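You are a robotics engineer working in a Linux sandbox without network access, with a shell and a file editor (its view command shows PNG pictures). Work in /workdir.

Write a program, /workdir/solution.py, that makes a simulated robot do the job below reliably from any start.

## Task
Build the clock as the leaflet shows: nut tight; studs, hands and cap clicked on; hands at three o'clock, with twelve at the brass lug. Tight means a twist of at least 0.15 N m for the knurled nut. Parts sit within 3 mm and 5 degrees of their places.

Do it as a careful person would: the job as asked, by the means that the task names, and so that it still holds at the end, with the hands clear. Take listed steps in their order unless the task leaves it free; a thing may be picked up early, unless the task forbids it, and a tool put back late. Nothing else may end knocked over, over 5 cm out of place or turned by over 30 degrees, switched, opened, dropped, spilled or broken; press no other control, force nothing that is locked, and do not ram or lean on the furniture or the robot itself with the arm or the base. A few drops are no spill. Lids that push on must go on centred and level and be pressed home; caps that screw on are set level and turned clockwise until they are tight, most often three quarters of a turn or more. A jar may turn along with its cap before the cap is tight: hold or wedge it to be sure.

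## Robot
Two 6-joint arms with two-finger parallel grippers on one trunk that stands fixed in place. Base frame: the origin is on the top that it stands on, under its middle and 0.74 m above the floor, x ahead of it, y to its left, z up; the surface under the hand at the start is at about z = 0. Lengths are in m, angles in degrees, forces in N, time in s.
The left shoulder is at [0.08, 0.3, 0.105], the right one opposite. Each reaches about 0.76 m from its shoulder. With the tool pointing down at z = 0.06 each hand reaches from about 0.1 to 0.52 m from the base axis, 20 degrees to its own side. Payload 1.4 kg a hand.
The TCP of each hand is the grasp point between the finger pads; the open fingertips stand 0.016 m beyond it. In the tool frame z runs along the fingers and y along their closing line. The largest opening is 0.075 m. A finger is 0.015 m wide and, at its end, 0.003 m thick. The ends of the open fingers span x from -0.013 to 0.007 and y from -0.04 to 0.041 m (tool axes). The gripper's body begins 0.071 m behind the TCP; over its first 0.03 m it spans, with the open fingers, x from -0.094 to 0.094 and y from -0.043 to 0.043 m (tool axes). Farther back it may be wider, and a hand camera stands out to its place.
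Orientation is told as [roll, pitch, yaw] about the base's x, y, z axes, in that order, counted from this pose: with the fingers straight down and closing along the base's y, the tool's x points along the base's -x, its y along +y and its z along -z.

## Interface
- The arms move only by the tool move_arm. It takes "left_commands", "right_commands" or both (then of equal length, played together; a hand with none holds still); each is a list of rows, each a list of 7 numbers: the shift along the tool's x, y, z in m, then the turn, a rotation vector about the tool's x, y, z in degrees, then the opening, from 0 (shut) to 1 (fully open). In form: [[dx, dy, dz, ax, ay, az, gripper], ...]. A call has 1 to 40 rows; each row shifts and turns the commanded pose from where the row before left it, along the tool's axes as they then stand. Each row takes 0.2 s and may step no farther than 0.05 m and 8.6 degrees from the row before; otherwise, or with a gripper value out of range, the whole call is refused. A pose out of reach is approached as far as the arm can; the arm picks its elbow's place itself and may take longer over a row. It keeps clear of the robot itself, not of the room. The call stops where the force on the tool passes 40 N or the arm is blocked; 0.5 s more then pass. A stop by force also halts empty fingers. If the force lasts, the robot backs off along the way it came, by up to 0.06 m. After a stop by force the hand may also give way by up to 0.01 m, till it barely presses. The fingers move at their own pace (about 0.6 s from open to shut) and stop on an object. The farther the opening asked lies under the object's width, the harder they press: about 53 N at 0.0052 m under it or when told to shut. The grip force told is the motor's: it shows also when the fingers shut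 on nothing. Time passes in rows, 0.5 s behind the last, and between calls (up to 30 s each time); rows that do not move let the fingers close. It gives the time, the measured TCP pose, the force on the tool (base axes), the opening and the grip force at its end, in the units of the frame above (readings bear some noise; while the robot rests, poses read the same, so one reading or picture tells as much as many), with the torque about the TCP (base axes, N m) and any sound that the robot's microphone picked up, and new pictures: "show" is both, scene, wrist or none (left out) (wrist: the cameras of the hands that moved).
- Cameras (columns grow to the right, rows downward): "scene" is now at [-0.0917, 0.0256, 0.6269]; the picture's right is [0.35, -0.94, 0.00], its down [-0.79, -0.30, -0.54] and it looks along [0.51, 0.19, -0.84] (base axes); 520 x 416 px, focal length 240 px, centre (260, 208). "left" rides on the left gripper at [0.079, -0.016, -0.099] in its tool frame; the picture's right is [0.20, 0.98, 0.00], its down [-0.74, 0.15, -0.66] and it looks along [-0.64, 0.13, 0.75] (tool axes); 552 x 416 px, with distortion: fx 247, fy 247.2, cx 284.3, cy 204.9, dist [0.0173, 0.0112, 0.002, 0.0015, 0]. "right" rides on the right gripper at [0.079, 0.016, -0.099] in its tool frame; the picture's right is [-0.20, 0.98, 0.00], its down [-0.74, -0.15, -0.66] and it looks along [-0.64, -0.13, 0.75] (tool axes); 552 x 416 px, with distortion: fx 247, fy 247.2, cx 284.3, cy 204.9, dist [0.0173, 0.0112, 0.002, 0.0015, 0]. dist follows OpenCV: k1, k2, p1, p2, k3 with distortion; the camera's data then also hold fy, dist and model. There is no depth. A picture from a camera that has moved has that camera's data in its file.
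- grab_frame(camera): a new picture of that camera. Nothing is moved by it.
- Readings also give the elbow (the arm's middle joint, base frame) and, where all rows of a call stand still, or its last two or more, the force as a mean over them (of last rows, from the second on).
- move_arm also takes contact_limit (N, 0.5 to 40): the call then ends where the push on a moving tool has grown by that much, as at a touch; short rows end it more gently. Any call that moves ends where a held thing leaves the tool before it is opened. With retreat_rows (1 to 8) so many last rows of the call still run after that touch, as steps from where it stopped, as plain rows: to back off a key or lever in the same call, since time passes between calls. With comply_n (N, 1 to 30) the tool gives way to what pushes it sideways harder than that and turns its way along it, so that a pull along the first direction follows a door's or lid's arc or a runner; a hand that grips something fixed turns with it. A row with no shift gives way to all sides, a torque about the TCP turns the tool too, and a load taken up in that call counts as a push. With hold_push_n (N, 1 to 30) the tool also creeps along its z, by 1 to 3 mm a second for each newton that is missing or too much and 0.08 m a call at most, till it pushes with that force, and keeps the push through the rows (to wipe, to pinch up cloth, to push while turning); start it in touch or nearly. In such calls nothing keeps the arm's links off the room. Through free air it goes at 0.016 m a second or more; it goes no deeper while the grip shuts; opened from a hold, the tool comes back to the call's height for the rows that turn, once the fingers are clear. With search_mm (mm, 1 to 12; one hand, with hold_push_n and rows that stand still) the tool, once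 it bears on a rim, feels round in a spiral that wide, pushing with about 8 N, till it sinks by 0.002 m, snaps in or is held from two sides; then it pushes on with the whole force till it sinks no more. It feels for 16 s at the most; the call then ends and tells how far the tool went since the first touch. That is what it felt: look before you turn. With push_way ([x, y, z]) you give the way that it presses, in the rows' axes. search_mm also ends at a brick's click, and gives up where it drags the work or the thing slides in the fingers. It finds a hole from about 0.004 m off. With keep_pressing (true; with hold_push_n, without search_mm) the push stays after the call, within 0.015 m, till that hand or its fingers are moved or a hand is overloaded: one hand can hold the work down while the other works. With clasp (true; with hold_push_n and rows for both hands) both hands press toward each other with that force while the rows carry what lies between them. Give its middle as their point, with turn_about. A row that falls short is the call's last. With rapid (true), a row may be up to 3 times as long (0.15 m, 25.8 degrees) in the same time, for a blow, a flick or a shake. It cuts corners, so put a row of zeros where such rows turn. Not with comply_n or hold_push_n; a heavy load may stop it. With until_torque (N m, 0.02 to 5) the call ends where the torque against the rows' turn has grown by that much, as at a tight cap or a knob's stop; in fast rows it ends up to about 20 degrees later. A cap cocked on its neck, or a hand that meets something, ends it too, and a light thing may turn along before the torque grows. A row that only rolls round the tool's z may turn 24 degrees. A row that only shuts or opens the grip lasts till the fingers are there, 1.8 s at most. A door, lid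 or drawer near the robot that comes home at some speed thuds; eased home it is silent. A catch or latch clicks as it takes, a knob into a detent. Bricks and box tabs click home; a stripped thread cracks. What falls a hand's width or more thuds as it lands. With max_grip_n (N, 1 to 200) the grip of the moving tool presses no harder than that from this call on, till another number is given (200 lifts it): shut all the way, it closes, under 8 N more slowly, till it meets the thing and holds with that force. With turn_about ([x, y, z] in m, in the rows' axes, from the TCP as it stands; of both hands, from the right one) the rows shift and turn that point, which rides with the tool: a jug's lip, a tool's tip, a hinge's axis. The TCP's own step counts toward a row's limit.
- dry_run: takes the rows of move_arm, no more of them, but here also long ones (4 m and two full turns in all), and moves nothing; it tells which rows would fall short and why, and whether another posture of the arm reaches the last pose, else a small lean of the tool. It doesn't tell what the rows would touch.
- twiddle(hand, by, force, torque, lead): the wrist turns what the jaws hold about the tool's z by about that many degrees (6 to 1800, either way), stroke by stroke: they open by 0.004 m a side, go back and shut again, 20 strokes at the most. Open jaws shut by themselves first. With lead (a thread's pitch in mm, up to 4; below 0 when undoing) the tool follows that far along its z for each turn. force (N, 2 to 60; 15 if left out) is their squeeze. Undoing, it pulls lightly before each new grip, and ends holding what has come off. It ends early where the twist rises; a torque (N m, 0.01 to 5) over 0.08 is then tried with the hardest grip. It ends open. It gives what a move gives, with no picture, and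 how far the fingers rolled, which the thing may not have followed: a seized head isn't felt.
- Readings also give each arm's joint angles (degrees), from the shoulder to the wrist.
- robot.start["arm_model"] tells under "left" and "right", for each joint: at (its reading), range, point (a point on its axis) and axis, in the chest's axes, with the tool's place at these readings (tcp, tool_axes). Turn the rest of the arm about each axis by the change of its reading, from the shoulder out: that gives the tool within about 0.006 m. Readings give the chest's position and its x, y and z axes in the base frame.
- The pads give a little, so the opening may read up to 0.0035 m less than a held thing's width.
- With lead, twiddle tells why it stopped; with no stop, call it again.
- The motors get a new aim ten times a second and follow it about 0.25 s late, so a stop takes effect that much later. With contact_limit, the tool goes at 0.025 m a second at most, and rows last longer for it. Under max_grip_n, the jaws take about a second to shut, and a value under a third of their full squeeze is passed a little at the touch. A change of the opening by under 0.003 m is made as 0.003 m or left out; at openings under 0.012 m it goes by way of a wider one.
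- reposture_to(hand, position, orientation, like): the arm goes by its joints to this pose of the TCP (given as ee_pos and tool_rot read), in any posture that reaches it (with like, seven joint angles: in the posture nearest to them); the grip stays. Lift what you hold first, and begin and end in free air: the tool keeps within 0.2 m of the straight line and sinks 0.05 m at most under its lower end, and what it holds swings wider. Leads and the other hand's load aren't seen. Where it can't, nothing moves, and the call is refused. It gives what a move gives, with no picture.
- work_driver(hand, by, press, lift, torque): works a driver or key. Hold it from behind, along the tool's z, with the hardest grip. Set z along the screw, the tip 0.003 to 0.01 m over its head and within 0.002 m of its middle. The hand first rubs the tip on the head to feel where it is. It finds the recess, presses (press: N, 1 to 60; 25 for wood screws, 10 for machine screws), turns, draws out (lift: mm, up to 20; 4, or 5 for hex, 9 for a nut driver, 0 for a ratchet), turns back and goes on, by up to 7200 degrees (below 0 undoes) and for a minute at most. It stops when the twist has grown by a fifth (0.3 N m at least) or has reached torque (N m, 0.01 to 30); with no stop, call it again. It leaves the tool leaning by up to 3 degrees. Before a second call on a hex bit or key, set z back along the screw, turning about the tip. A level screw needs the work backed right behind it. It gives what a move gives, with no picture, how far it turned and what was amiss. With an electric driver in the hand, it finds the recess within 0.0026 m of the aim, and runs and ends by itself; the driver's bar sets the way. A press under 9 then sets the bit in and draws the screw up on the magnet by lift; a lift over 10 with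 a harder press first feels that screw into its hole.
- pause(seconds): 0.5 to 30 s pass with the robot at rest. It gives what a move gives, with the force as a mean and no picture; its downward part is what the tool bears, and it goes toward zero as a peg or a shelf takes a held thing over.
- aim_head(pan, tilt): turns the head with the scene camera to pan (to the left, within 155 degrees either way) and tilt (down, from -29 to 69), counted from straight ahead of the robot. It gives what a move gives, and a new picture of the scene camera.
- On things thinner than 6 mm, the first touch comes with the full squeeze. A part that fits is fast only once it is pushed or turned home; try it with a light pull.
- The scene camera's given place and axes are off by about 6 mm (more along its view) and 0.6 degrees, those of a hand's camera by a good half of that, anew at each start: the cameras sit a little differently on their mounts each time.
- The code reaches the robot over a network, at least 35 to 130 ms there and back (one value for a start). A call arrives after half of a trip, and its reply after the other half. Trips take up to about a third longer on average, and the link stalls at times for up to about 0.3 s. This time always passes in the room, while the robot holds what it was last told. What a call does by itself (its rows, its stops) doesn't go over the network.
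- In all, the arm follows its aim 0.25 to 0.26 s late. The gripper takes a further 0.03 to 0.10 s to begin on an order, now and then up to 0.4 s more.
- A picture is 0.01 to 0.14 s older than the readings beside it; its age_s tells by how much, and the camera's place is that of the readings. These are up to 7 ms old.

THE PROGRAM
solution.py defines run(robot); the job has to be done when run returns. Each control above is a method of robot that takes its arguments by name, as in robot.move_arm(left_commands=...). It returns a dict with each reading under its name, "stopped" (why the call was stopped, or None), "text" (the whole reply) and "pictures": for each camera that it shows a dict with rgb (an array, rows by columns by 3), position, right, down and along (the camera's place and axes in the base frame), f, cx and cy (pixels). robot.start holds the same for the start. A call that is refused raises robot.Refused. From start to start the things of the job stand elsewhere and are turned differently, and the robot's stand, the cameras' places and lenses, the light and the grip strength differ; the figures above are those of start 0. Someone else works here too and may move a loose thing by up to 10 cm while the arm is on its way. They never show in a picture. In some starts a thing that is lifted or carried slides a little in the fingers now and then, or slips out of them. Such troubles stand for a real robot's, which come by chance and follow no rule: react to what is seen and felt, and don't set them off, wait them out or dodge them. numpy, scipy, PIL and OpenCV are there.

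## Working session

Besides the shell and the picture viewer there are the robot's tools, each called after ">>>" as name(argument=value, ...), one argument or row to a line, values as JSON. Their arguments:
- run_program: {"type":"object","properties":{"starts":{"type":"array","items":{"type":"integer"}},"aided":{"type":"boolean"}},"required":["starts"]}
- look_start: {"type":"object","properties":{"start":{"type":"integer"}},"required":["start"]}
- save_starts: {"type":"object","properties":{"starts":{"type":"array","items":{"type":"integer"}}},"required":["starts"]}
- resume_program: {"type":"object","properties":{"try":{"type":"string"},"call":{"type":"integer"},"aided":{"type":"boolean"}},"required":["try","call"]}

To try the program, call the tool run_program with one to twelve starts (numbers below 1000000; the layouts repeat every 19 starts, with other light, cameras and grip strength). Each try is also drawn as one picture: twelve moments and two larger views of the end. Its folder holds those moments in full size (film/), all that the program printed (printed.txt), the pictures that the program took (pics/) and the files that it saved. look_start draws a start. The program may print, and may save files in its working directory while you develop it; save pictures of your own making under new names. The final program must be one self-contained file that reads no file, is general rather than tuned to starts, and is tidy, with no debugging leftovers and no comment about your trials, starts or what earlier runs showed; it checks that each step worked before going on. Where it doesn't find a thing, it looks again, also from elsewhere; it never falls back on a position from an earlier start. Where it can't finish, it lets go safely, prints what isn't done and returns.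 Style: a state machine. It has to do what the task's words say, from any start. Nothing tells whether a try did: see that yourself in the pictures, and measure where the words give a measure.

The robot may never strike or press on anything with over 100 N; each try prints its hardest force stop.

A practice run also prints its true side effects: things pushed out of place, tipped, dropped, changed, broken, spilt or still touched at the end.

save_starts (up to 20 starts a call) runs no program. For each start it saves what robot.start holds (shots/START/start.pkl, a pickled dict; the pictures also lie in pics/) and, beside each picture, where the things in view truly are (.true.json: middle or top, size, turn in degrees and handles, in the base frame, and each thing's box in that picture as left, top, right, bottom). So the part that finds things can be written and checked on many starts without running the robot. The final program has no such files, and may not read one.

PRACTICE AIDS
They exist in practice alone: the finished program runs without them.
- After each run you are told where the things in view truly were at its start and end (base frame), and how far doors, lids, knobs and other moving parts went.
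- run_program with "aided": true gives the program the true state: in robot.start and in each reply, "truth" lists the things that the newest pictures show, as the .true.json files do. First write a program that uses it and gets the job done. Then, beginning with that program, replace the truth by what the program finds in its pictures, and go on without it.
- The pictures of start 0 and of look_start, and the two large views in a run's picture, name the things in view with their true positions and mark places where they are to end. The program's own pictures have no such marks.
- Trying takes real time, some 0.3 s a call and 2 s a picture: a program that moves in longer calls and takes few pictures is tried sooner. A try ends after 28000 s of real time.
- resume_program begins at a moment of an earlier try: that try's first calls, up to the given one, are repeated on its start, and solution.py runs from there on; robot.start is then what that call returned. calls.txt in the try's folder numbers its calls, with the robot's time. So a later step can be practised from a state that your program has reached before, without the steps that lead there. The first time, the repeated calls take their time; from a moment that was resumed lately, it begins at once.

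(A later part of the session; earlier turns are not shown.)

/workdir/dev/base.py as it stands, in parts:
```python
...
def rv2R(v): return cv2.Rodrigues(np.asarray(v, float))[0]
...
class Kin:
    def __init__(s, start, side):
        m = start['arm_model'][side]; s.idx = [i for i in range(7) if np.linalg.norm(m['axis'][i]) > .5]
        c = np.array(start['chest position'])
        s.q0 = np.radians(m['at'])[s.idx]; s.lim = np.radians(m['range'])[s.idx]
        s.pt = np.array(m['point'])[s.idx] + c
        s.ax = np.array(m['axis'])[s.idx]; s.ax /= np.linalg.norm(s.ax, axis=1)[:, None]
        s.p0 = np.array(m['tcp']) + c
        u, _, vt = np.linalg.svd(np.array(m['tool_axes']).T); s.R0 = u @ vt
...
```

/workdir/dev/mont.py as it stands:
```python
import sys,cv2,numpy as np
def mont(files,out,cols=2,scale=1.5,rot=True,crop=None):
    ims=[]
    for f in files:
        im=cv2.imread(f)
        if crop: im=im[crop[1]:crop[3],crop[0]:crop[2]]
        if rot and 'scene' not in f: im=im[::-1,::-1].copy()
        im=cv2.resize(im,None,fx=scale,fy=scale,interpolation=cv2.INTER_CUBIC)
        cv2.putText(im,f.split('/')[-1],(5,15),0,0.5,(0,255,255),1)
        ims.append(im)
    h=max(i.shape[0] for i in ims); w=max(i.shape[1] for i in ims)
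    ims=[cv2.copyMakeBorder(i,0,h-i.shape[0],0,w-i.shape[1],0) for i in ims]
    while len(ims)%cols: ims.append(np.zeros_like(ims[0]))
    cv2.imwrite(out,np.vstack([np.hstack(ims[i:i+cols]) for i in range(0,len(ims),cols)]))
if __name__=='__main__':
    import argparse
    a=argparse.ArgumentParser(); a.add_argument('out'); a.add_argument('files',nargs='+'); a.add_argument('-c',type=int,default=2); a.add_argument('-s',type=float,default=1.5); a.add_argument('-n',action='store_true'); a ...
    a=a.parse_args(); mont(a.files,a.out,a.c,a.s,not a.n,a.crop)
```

View /workdir/pics/a.png

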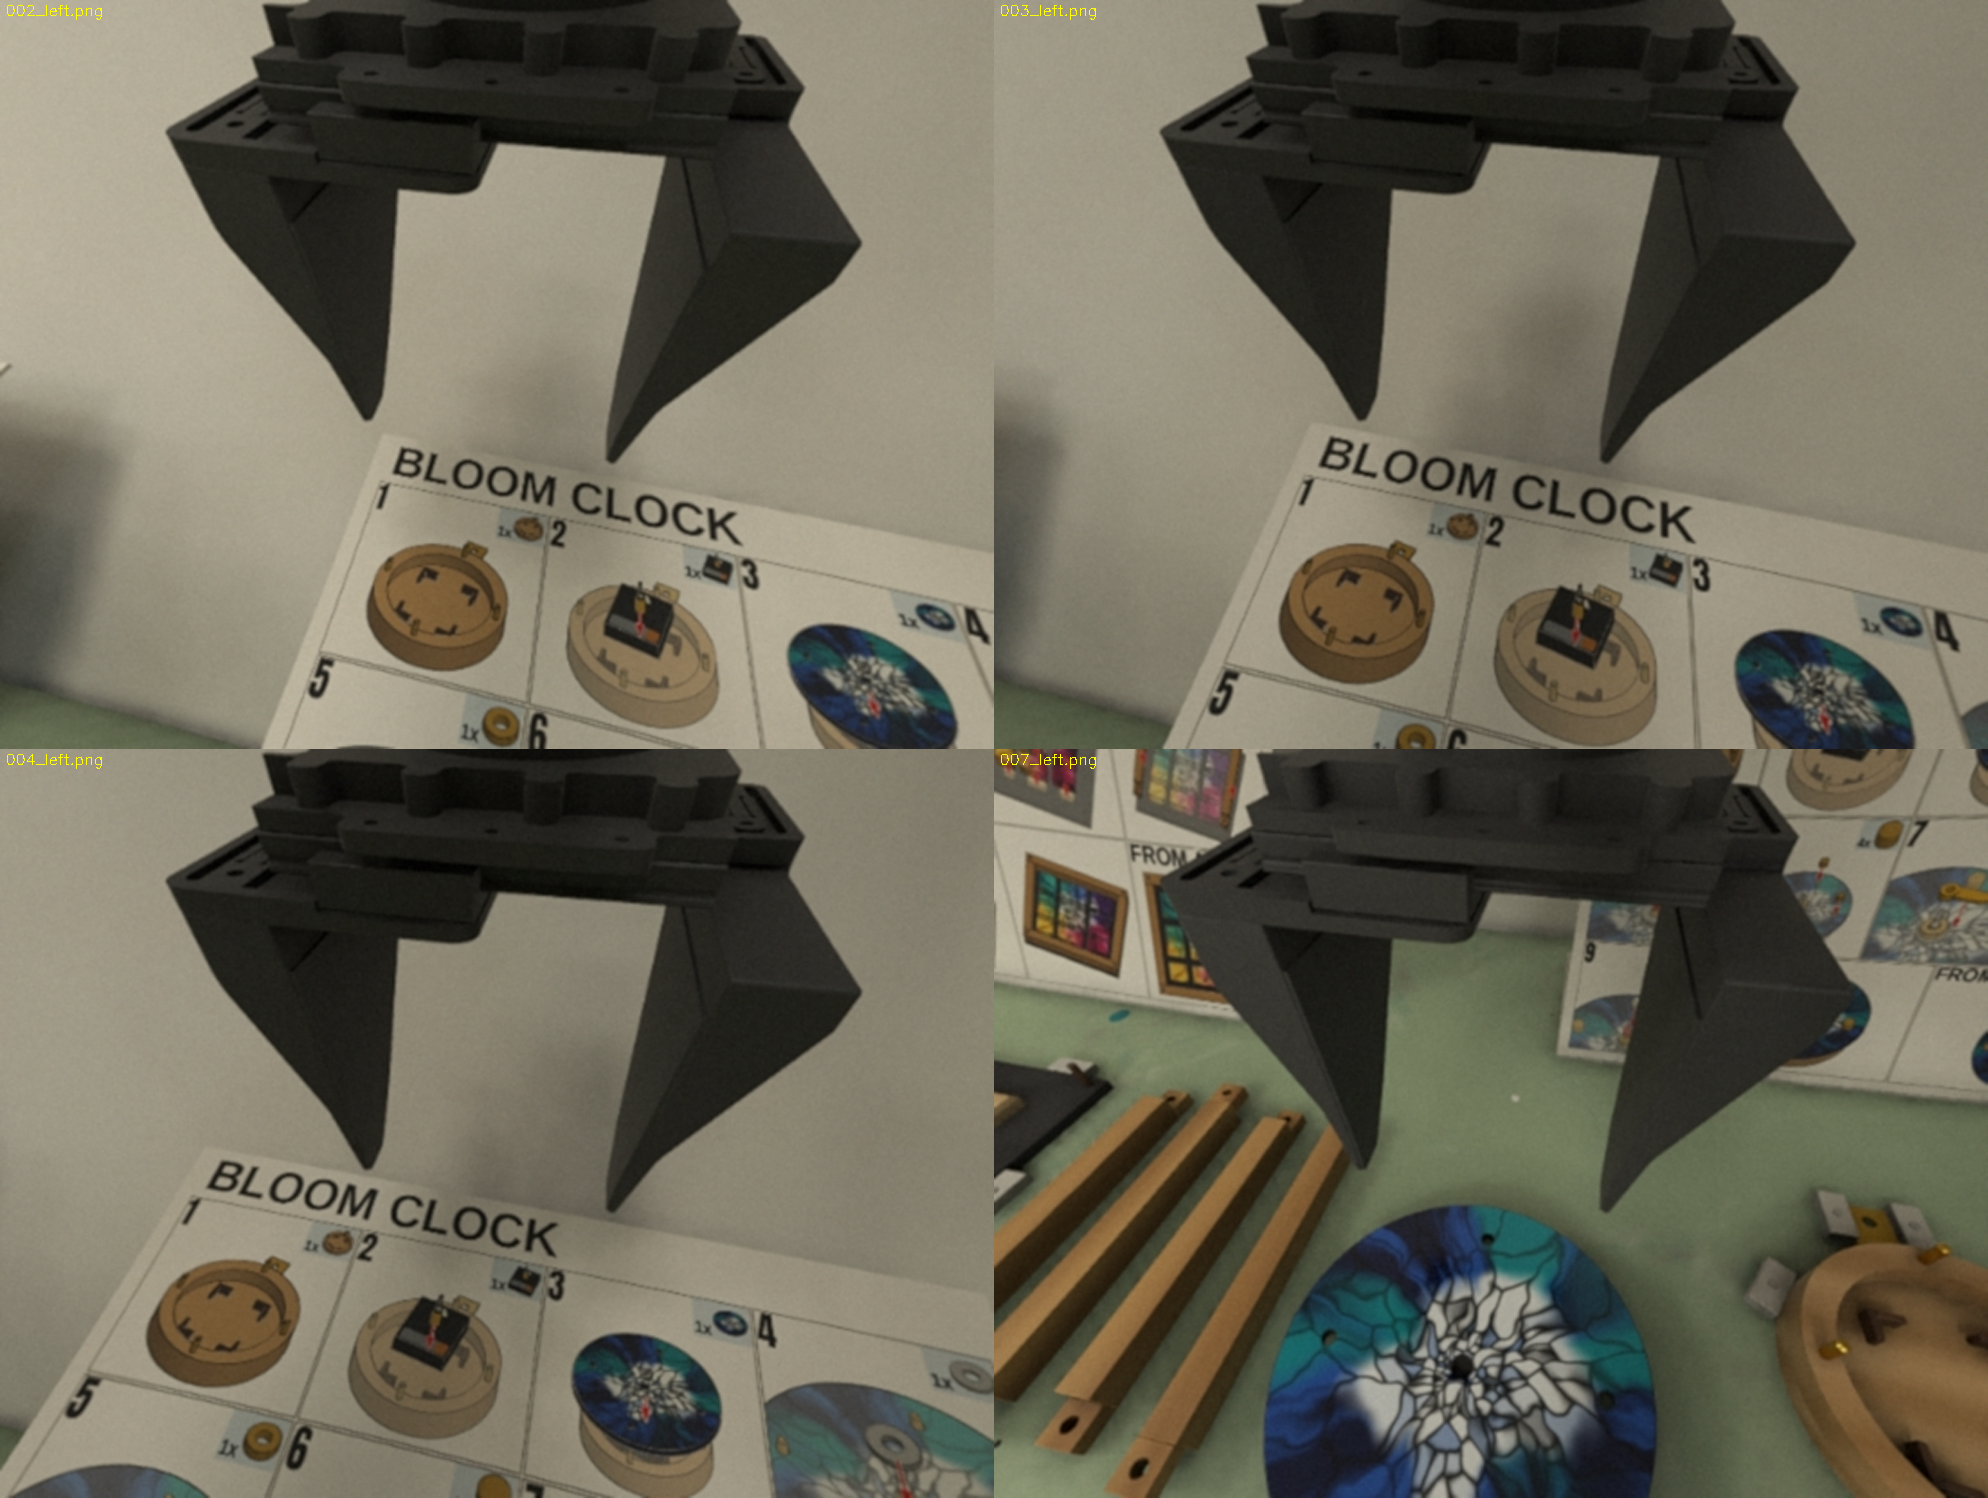

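View /workdir/pics/b.png

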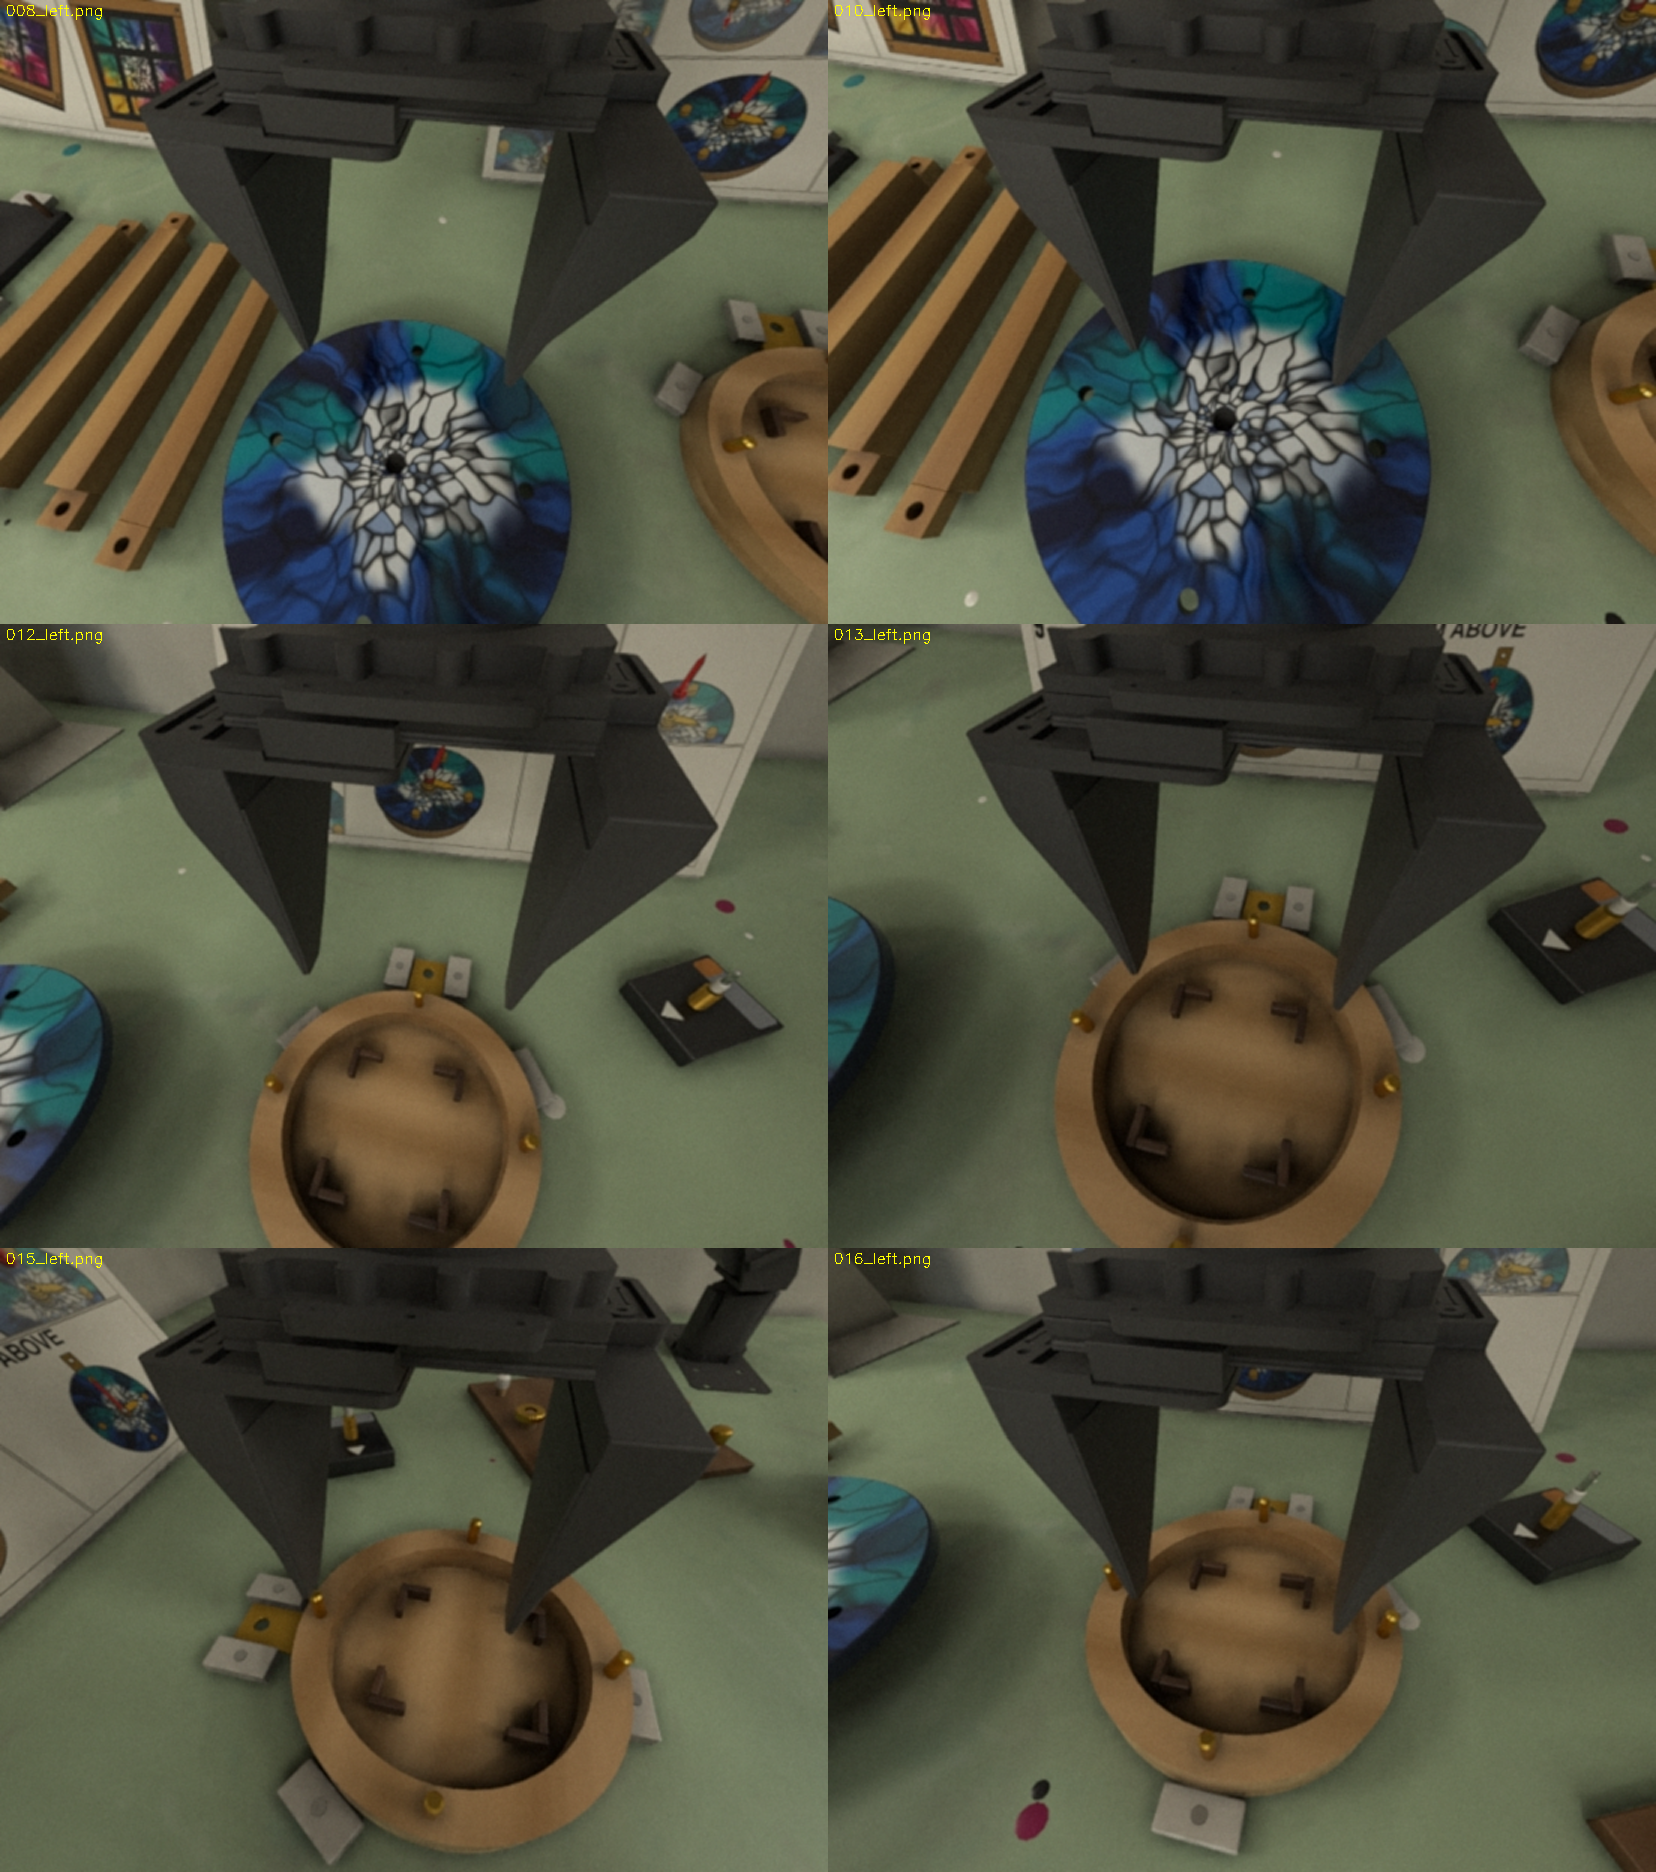

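View /workdir/pics/c.png

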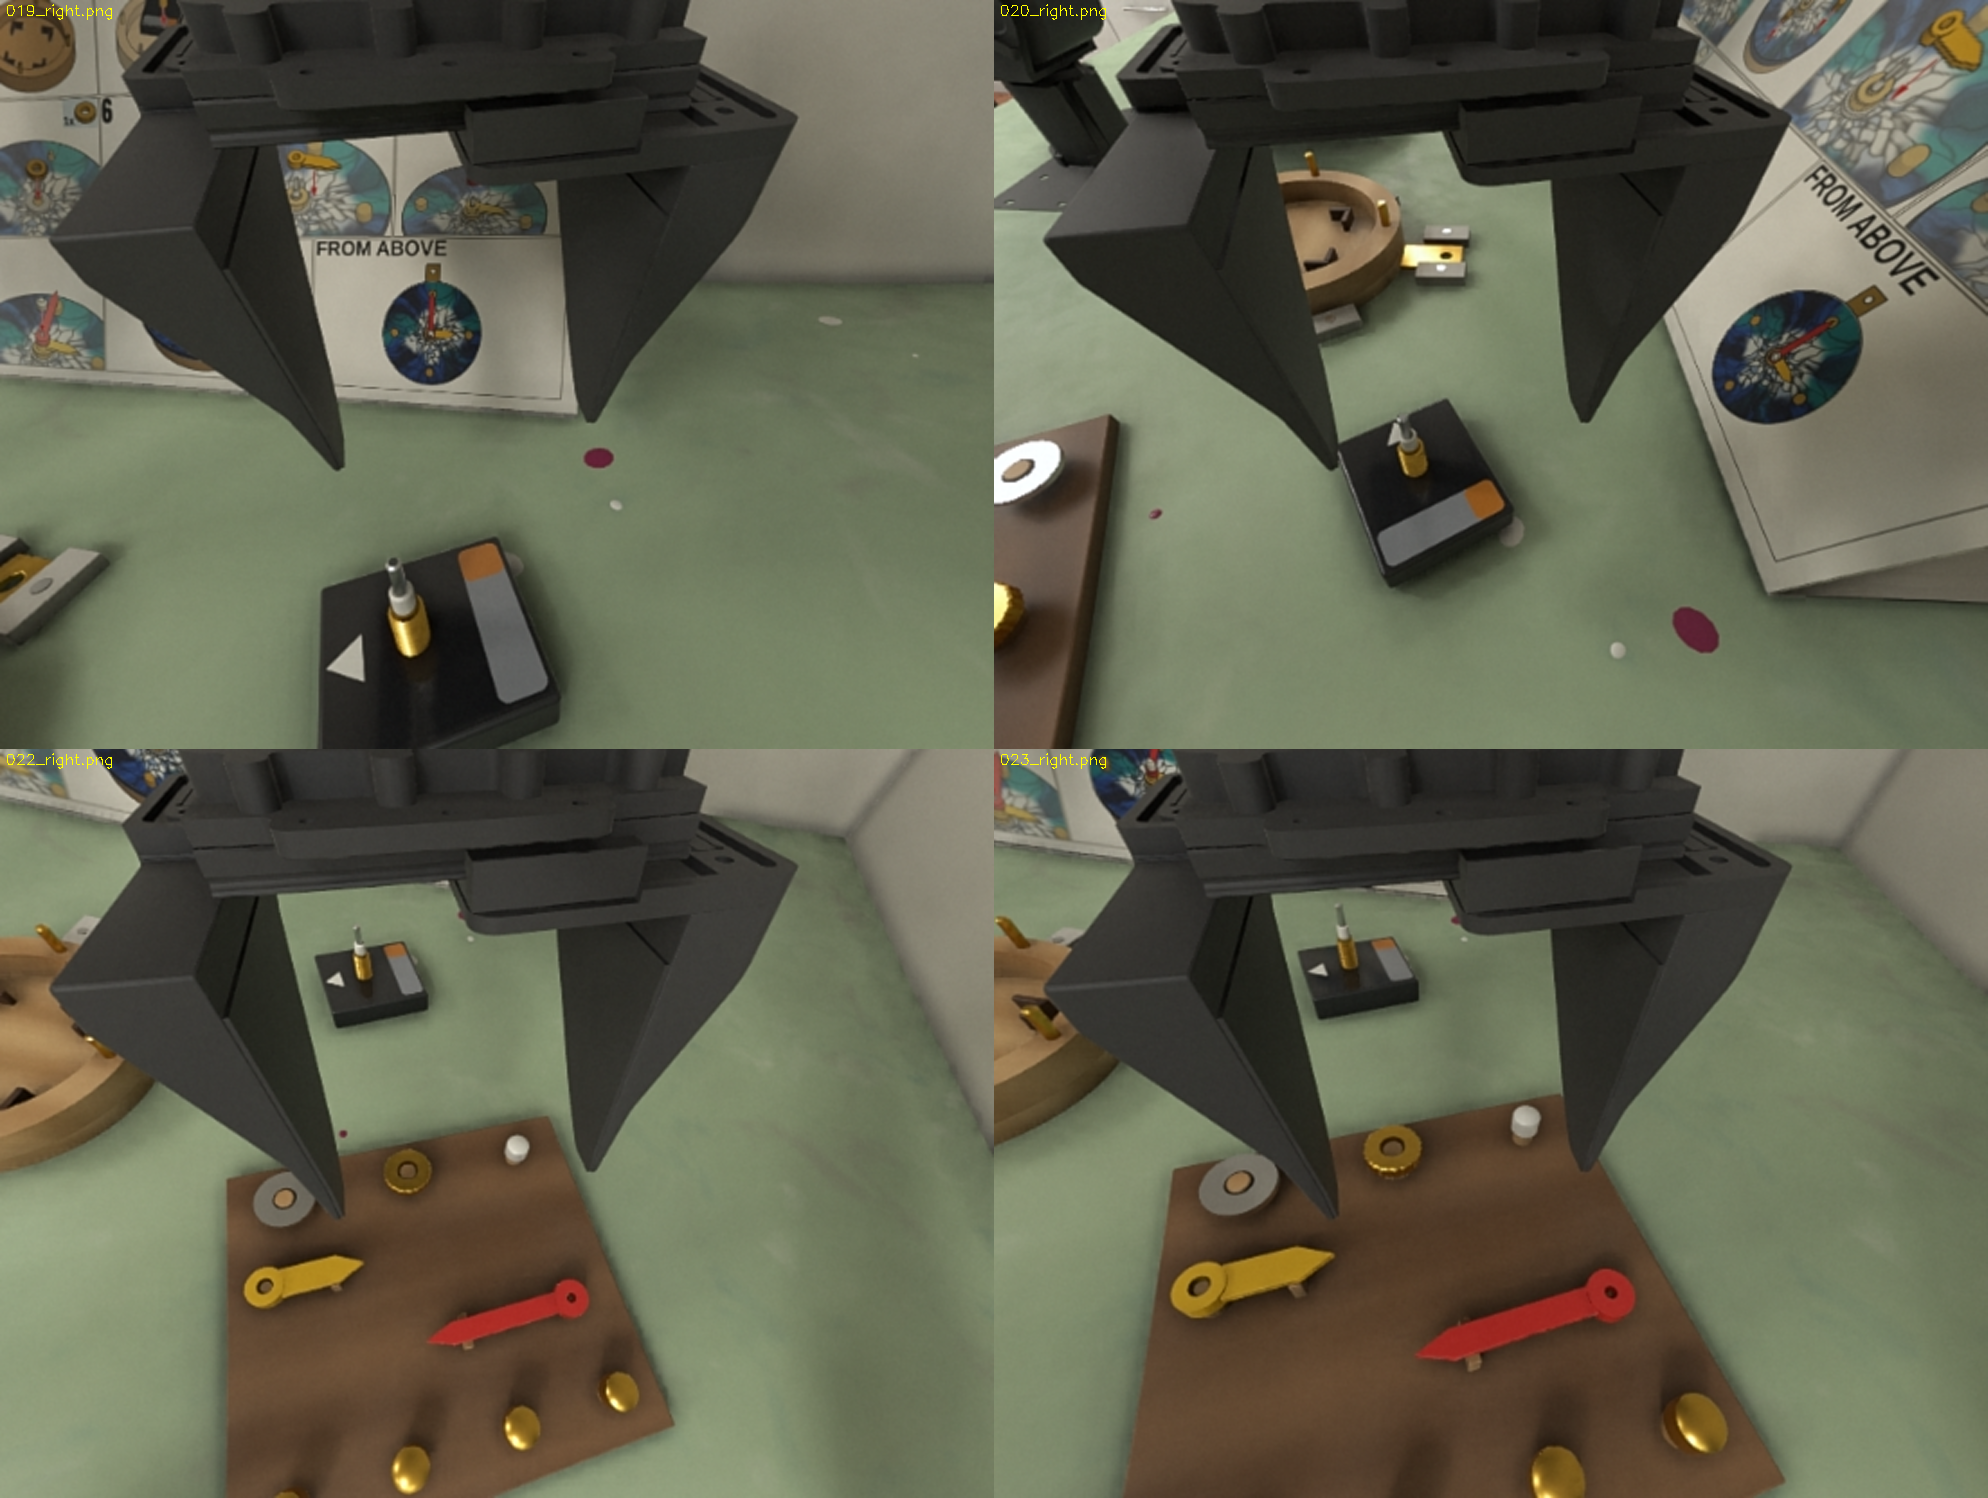

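View /workdir/pics/d.png

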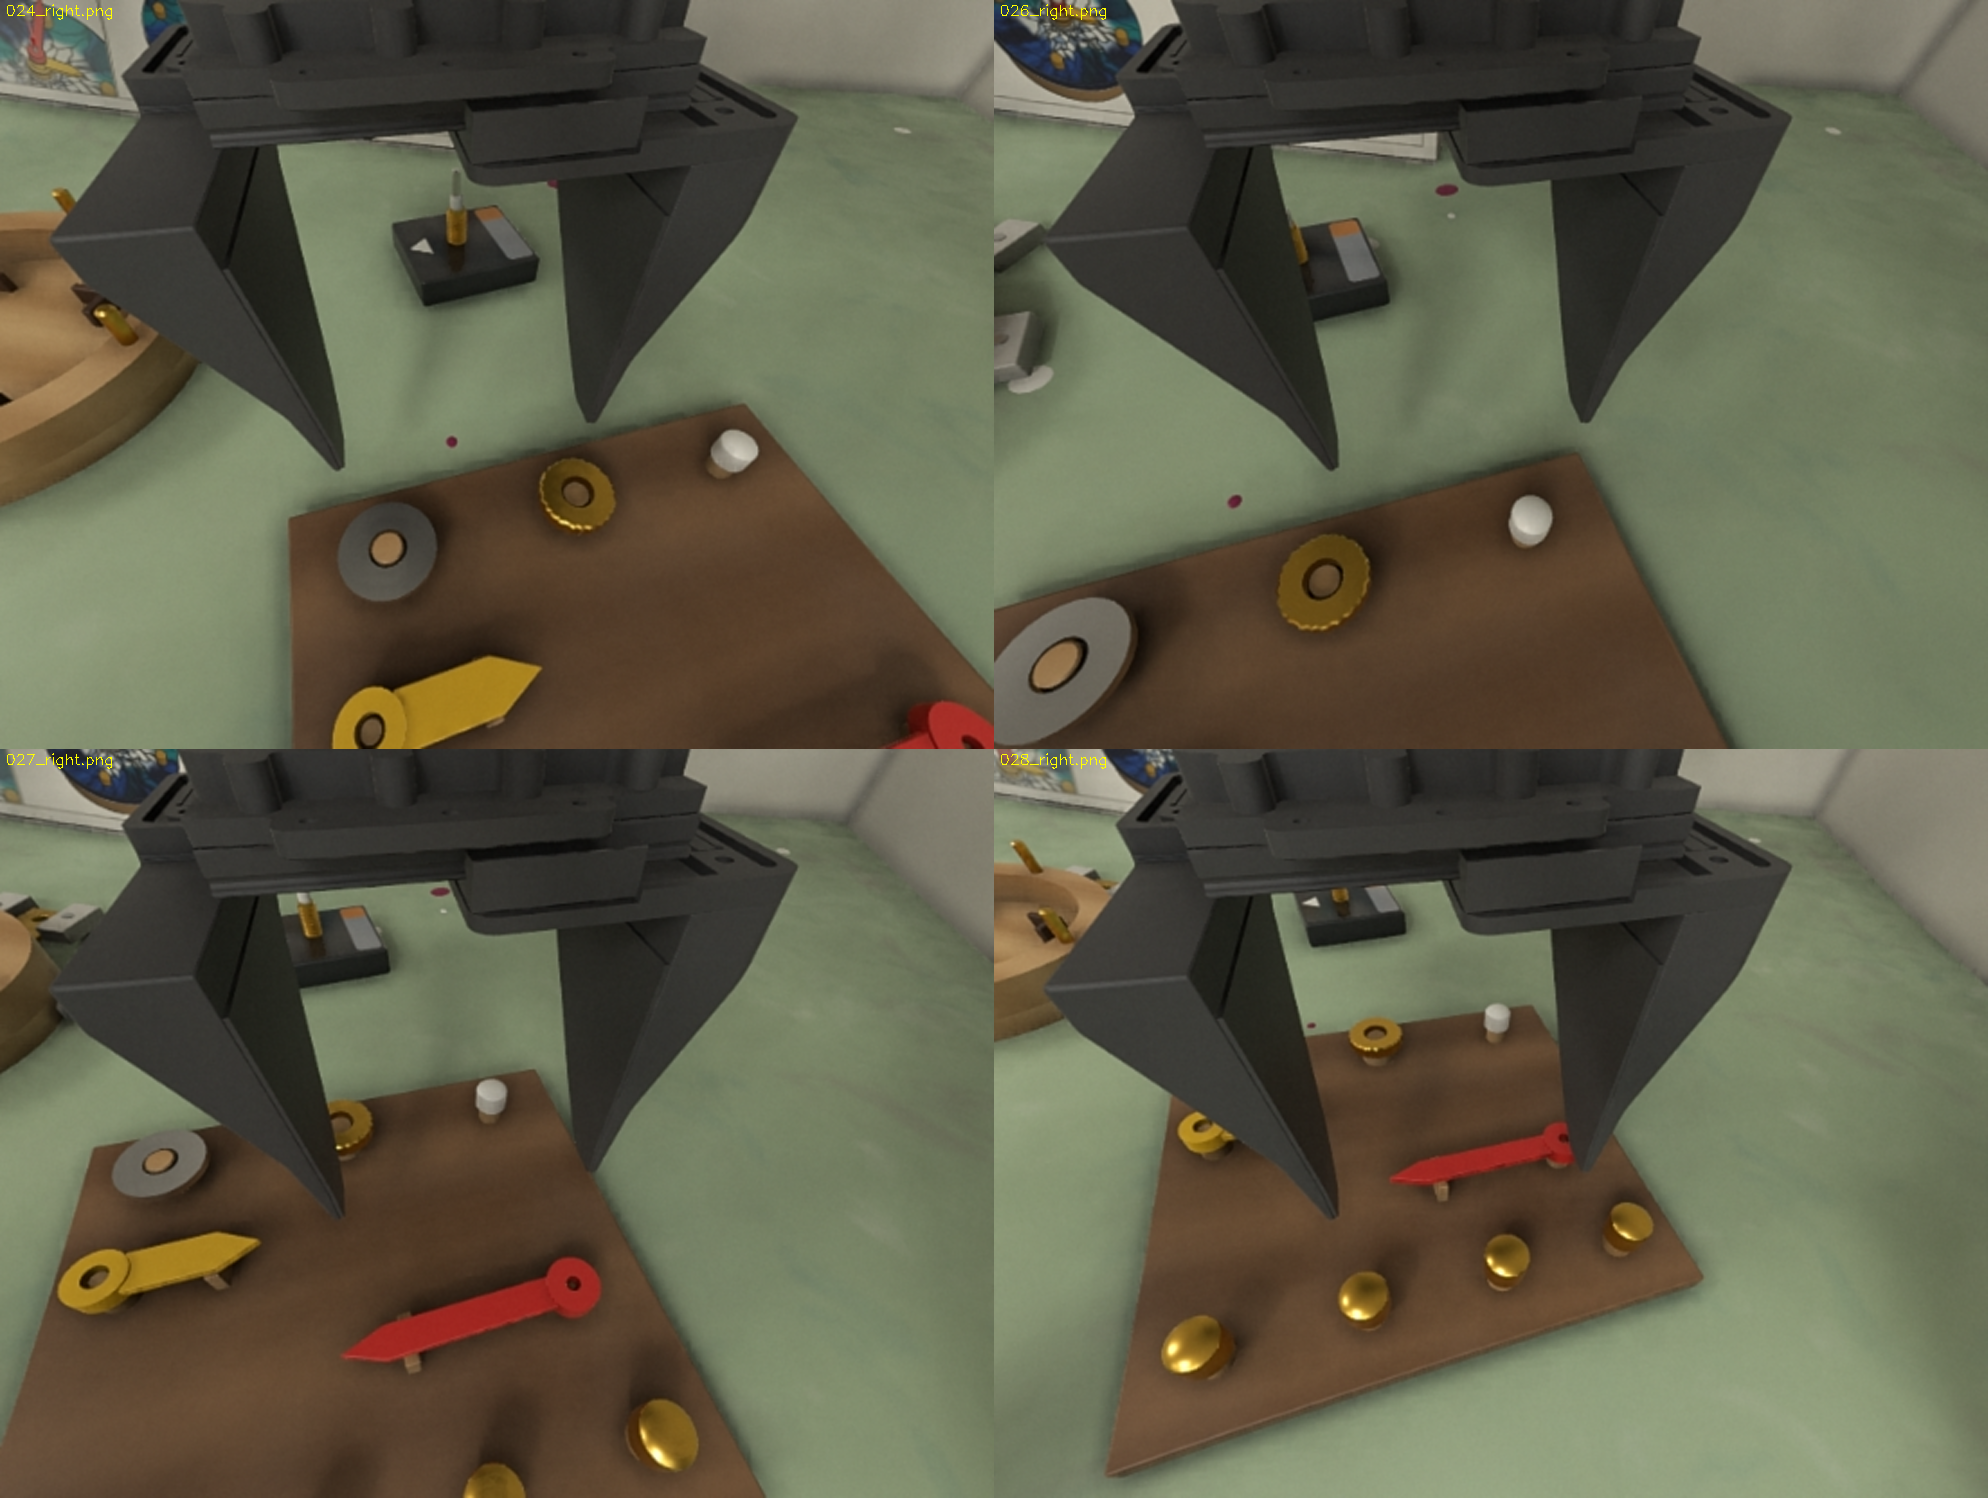

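```bash
cd /workdir && cat > dev/vis0.py <<'EOF'
import sys; sys.path.insert(0,'/workdir/dev')
from base import *
import json
from scipy.optimize import least_squares
from scipy.ndimage import map_coordinates
class Cam:
    def __init__(s,d):
        s.rgb=d.get('rgb'); s.p=np.array(d['position'],float)
        u,_,vt=np.linalg.svd(np.array([d['right'],d['down'],d['along']],float).T); s.R=u@vt
        s.f=np.array([d['f'],d.get('fy',d['f'])]); s.c=np.array([d['cx'],d['cy']])-0.5; s.k=np.array(d.get('dist',[0]*5),float)
    def moved(s,x):
        import copy; c=copy.copy(s); c.R=rv2R(x[3:6])@s.R; c.p=s.p+x[:3]; return c
    def proj(s,P):
        X=(np.asarray(P,float)-s.p)@s.R; z=np.maximum(X[...,2],1e-3); x=X[...,0]/z; y=X[...,1]/z
        r2=np.minimum(x*x+y*y,4); k1,k2,p1,p2,k3=s.k; g=1+r2*(k1+r2*(k2+r2*k3))
        return np.stack([x*g+2*p1*x*y+p2*(r2+2*x*x), y*g+p1*(r2+2*y*y)+2*p2*x*y],-1)*s.f+s.c
    def ray(s,uv):
        K=np.array([[s.f[0],0,s.c[0]],[0,s.f[1],s.c[1]],[0,0,1]])
        n=cv2.undistortPoints(np.asarray(uv,float).reshape(-1,1,2),K,s.k).reshape(-1,2)
        return np.c_[n,np.ones(len(n))]@s.R.T
    def hit(s,uv,z):
        d=s.ray(uv); return s.p+d*((z-s.p[2])/d[:,2])[:,None]
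    def top(s,c,z,half,res=0.0004):
        n=int(half/res); a=np.arange(-n,n+1)*res
        X,Y=np.meshgrid(c[0]-a,c[1]-a,indexing='ij')
        uv=s.proj(np.stack([X,Y,np.full_like(X,z)],-1)).astype(np.float32)
        return cv2.remap(s.rgb,uv[...,0],uv[...,1],cv2.INTER_CUBIC)
def load(path):
    d=json.load(open(path.replace('.png','.json'))); d['rgb']=cv2.imread(path)[...,::-1].copy(); return Cam(d)
def save(name,im): cv2.imwrite('/workdir/pics/'+name,np.ascontiguousarray(im[...,::-1]))
def grid(ims,cols):
    ims=list(ims)
    while len(ims)%cols: ims.append(np.zeros_like(ims[0]))
    return np.vstack([np.hstack(ims[i:i+cols]) for i in range(0,len(ims),cols)])
EOF
cat > /tmp/t.py <<'EOF'
import sys; sys.path.insert(0,'/workdir/dev')
from vis0 import *
P='/workdir/runs/004_start0/pics/'
ims=[]
for n in (12,13,15,16):
    c=load(P+f'{n:03d}_left.png'); im=c.top((0.29,0.15),0.026,0.12,0.0005); cv2.drawMarker(im,(240,240),(255,0,0)); cv2.circle(im,(240,240),144,(255,0,0)); ims.append(im)
for n in (7,8,10):
    c=load(P+f'{n:03d}_left.png'); im=c.top((0.239,0.381),0.038,0.12,0.0005); cv2.drawMarker(im,(240,240),(255,0,0)); cv2.circle(im,(240,240),170,(255,0,0)); ims.append(im)
for n in (22,23):
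    c=load(P+f'{n:03d}_right.png'); im=c.top((0.202,-0.105),0.02,0.12,0.0005); cv2.drawMarker(im,(240,240),(255,0,0)); ims.append(im)
save('a.png',grid(ims,3))
EOF
python3 /tmp/t.py
```

```text
(no output)
```

View /workdir/pics/a.png

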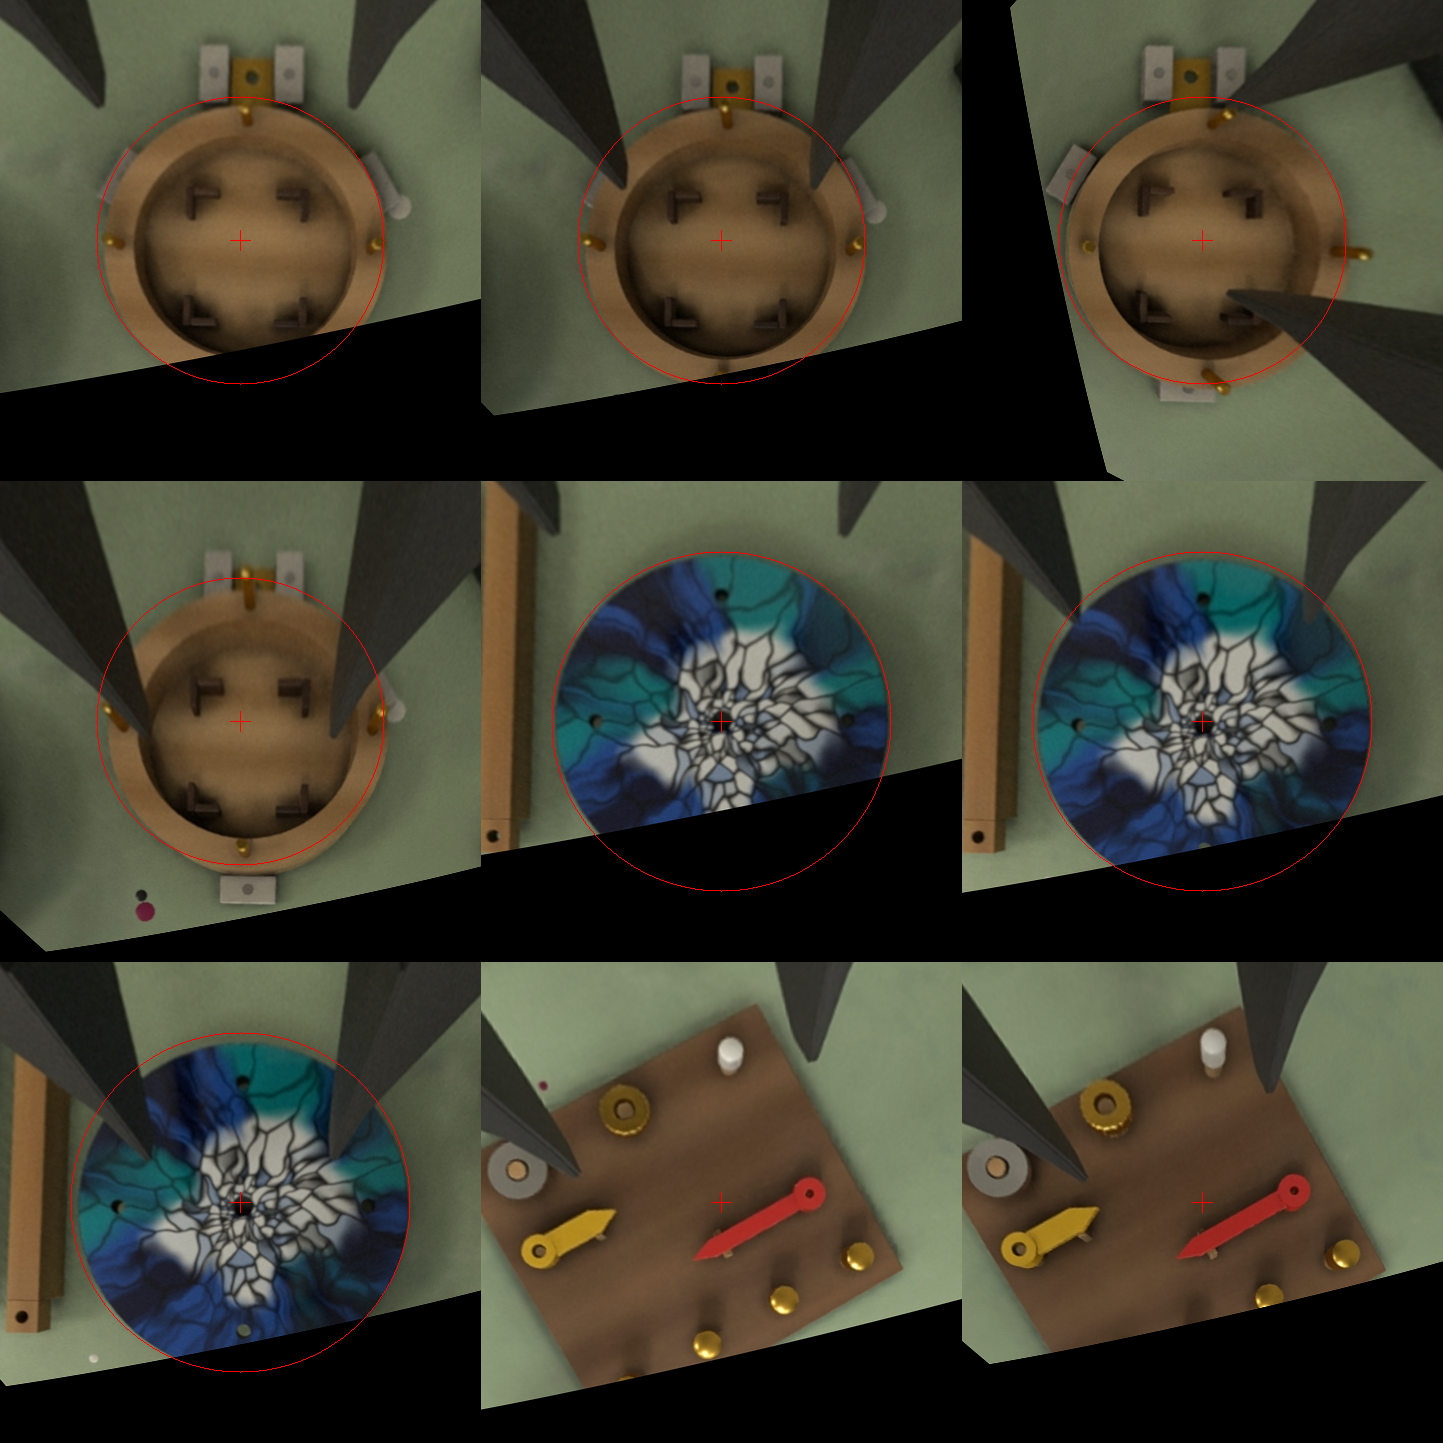

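```bash
cd /workdir; P=runs/004_start0/pics; python3 dev/mont.py pics/a.png $P/07{1,2,4,6}_right.png -s 3 --crop 150 100 450 330 
```

```text
(no output)
```

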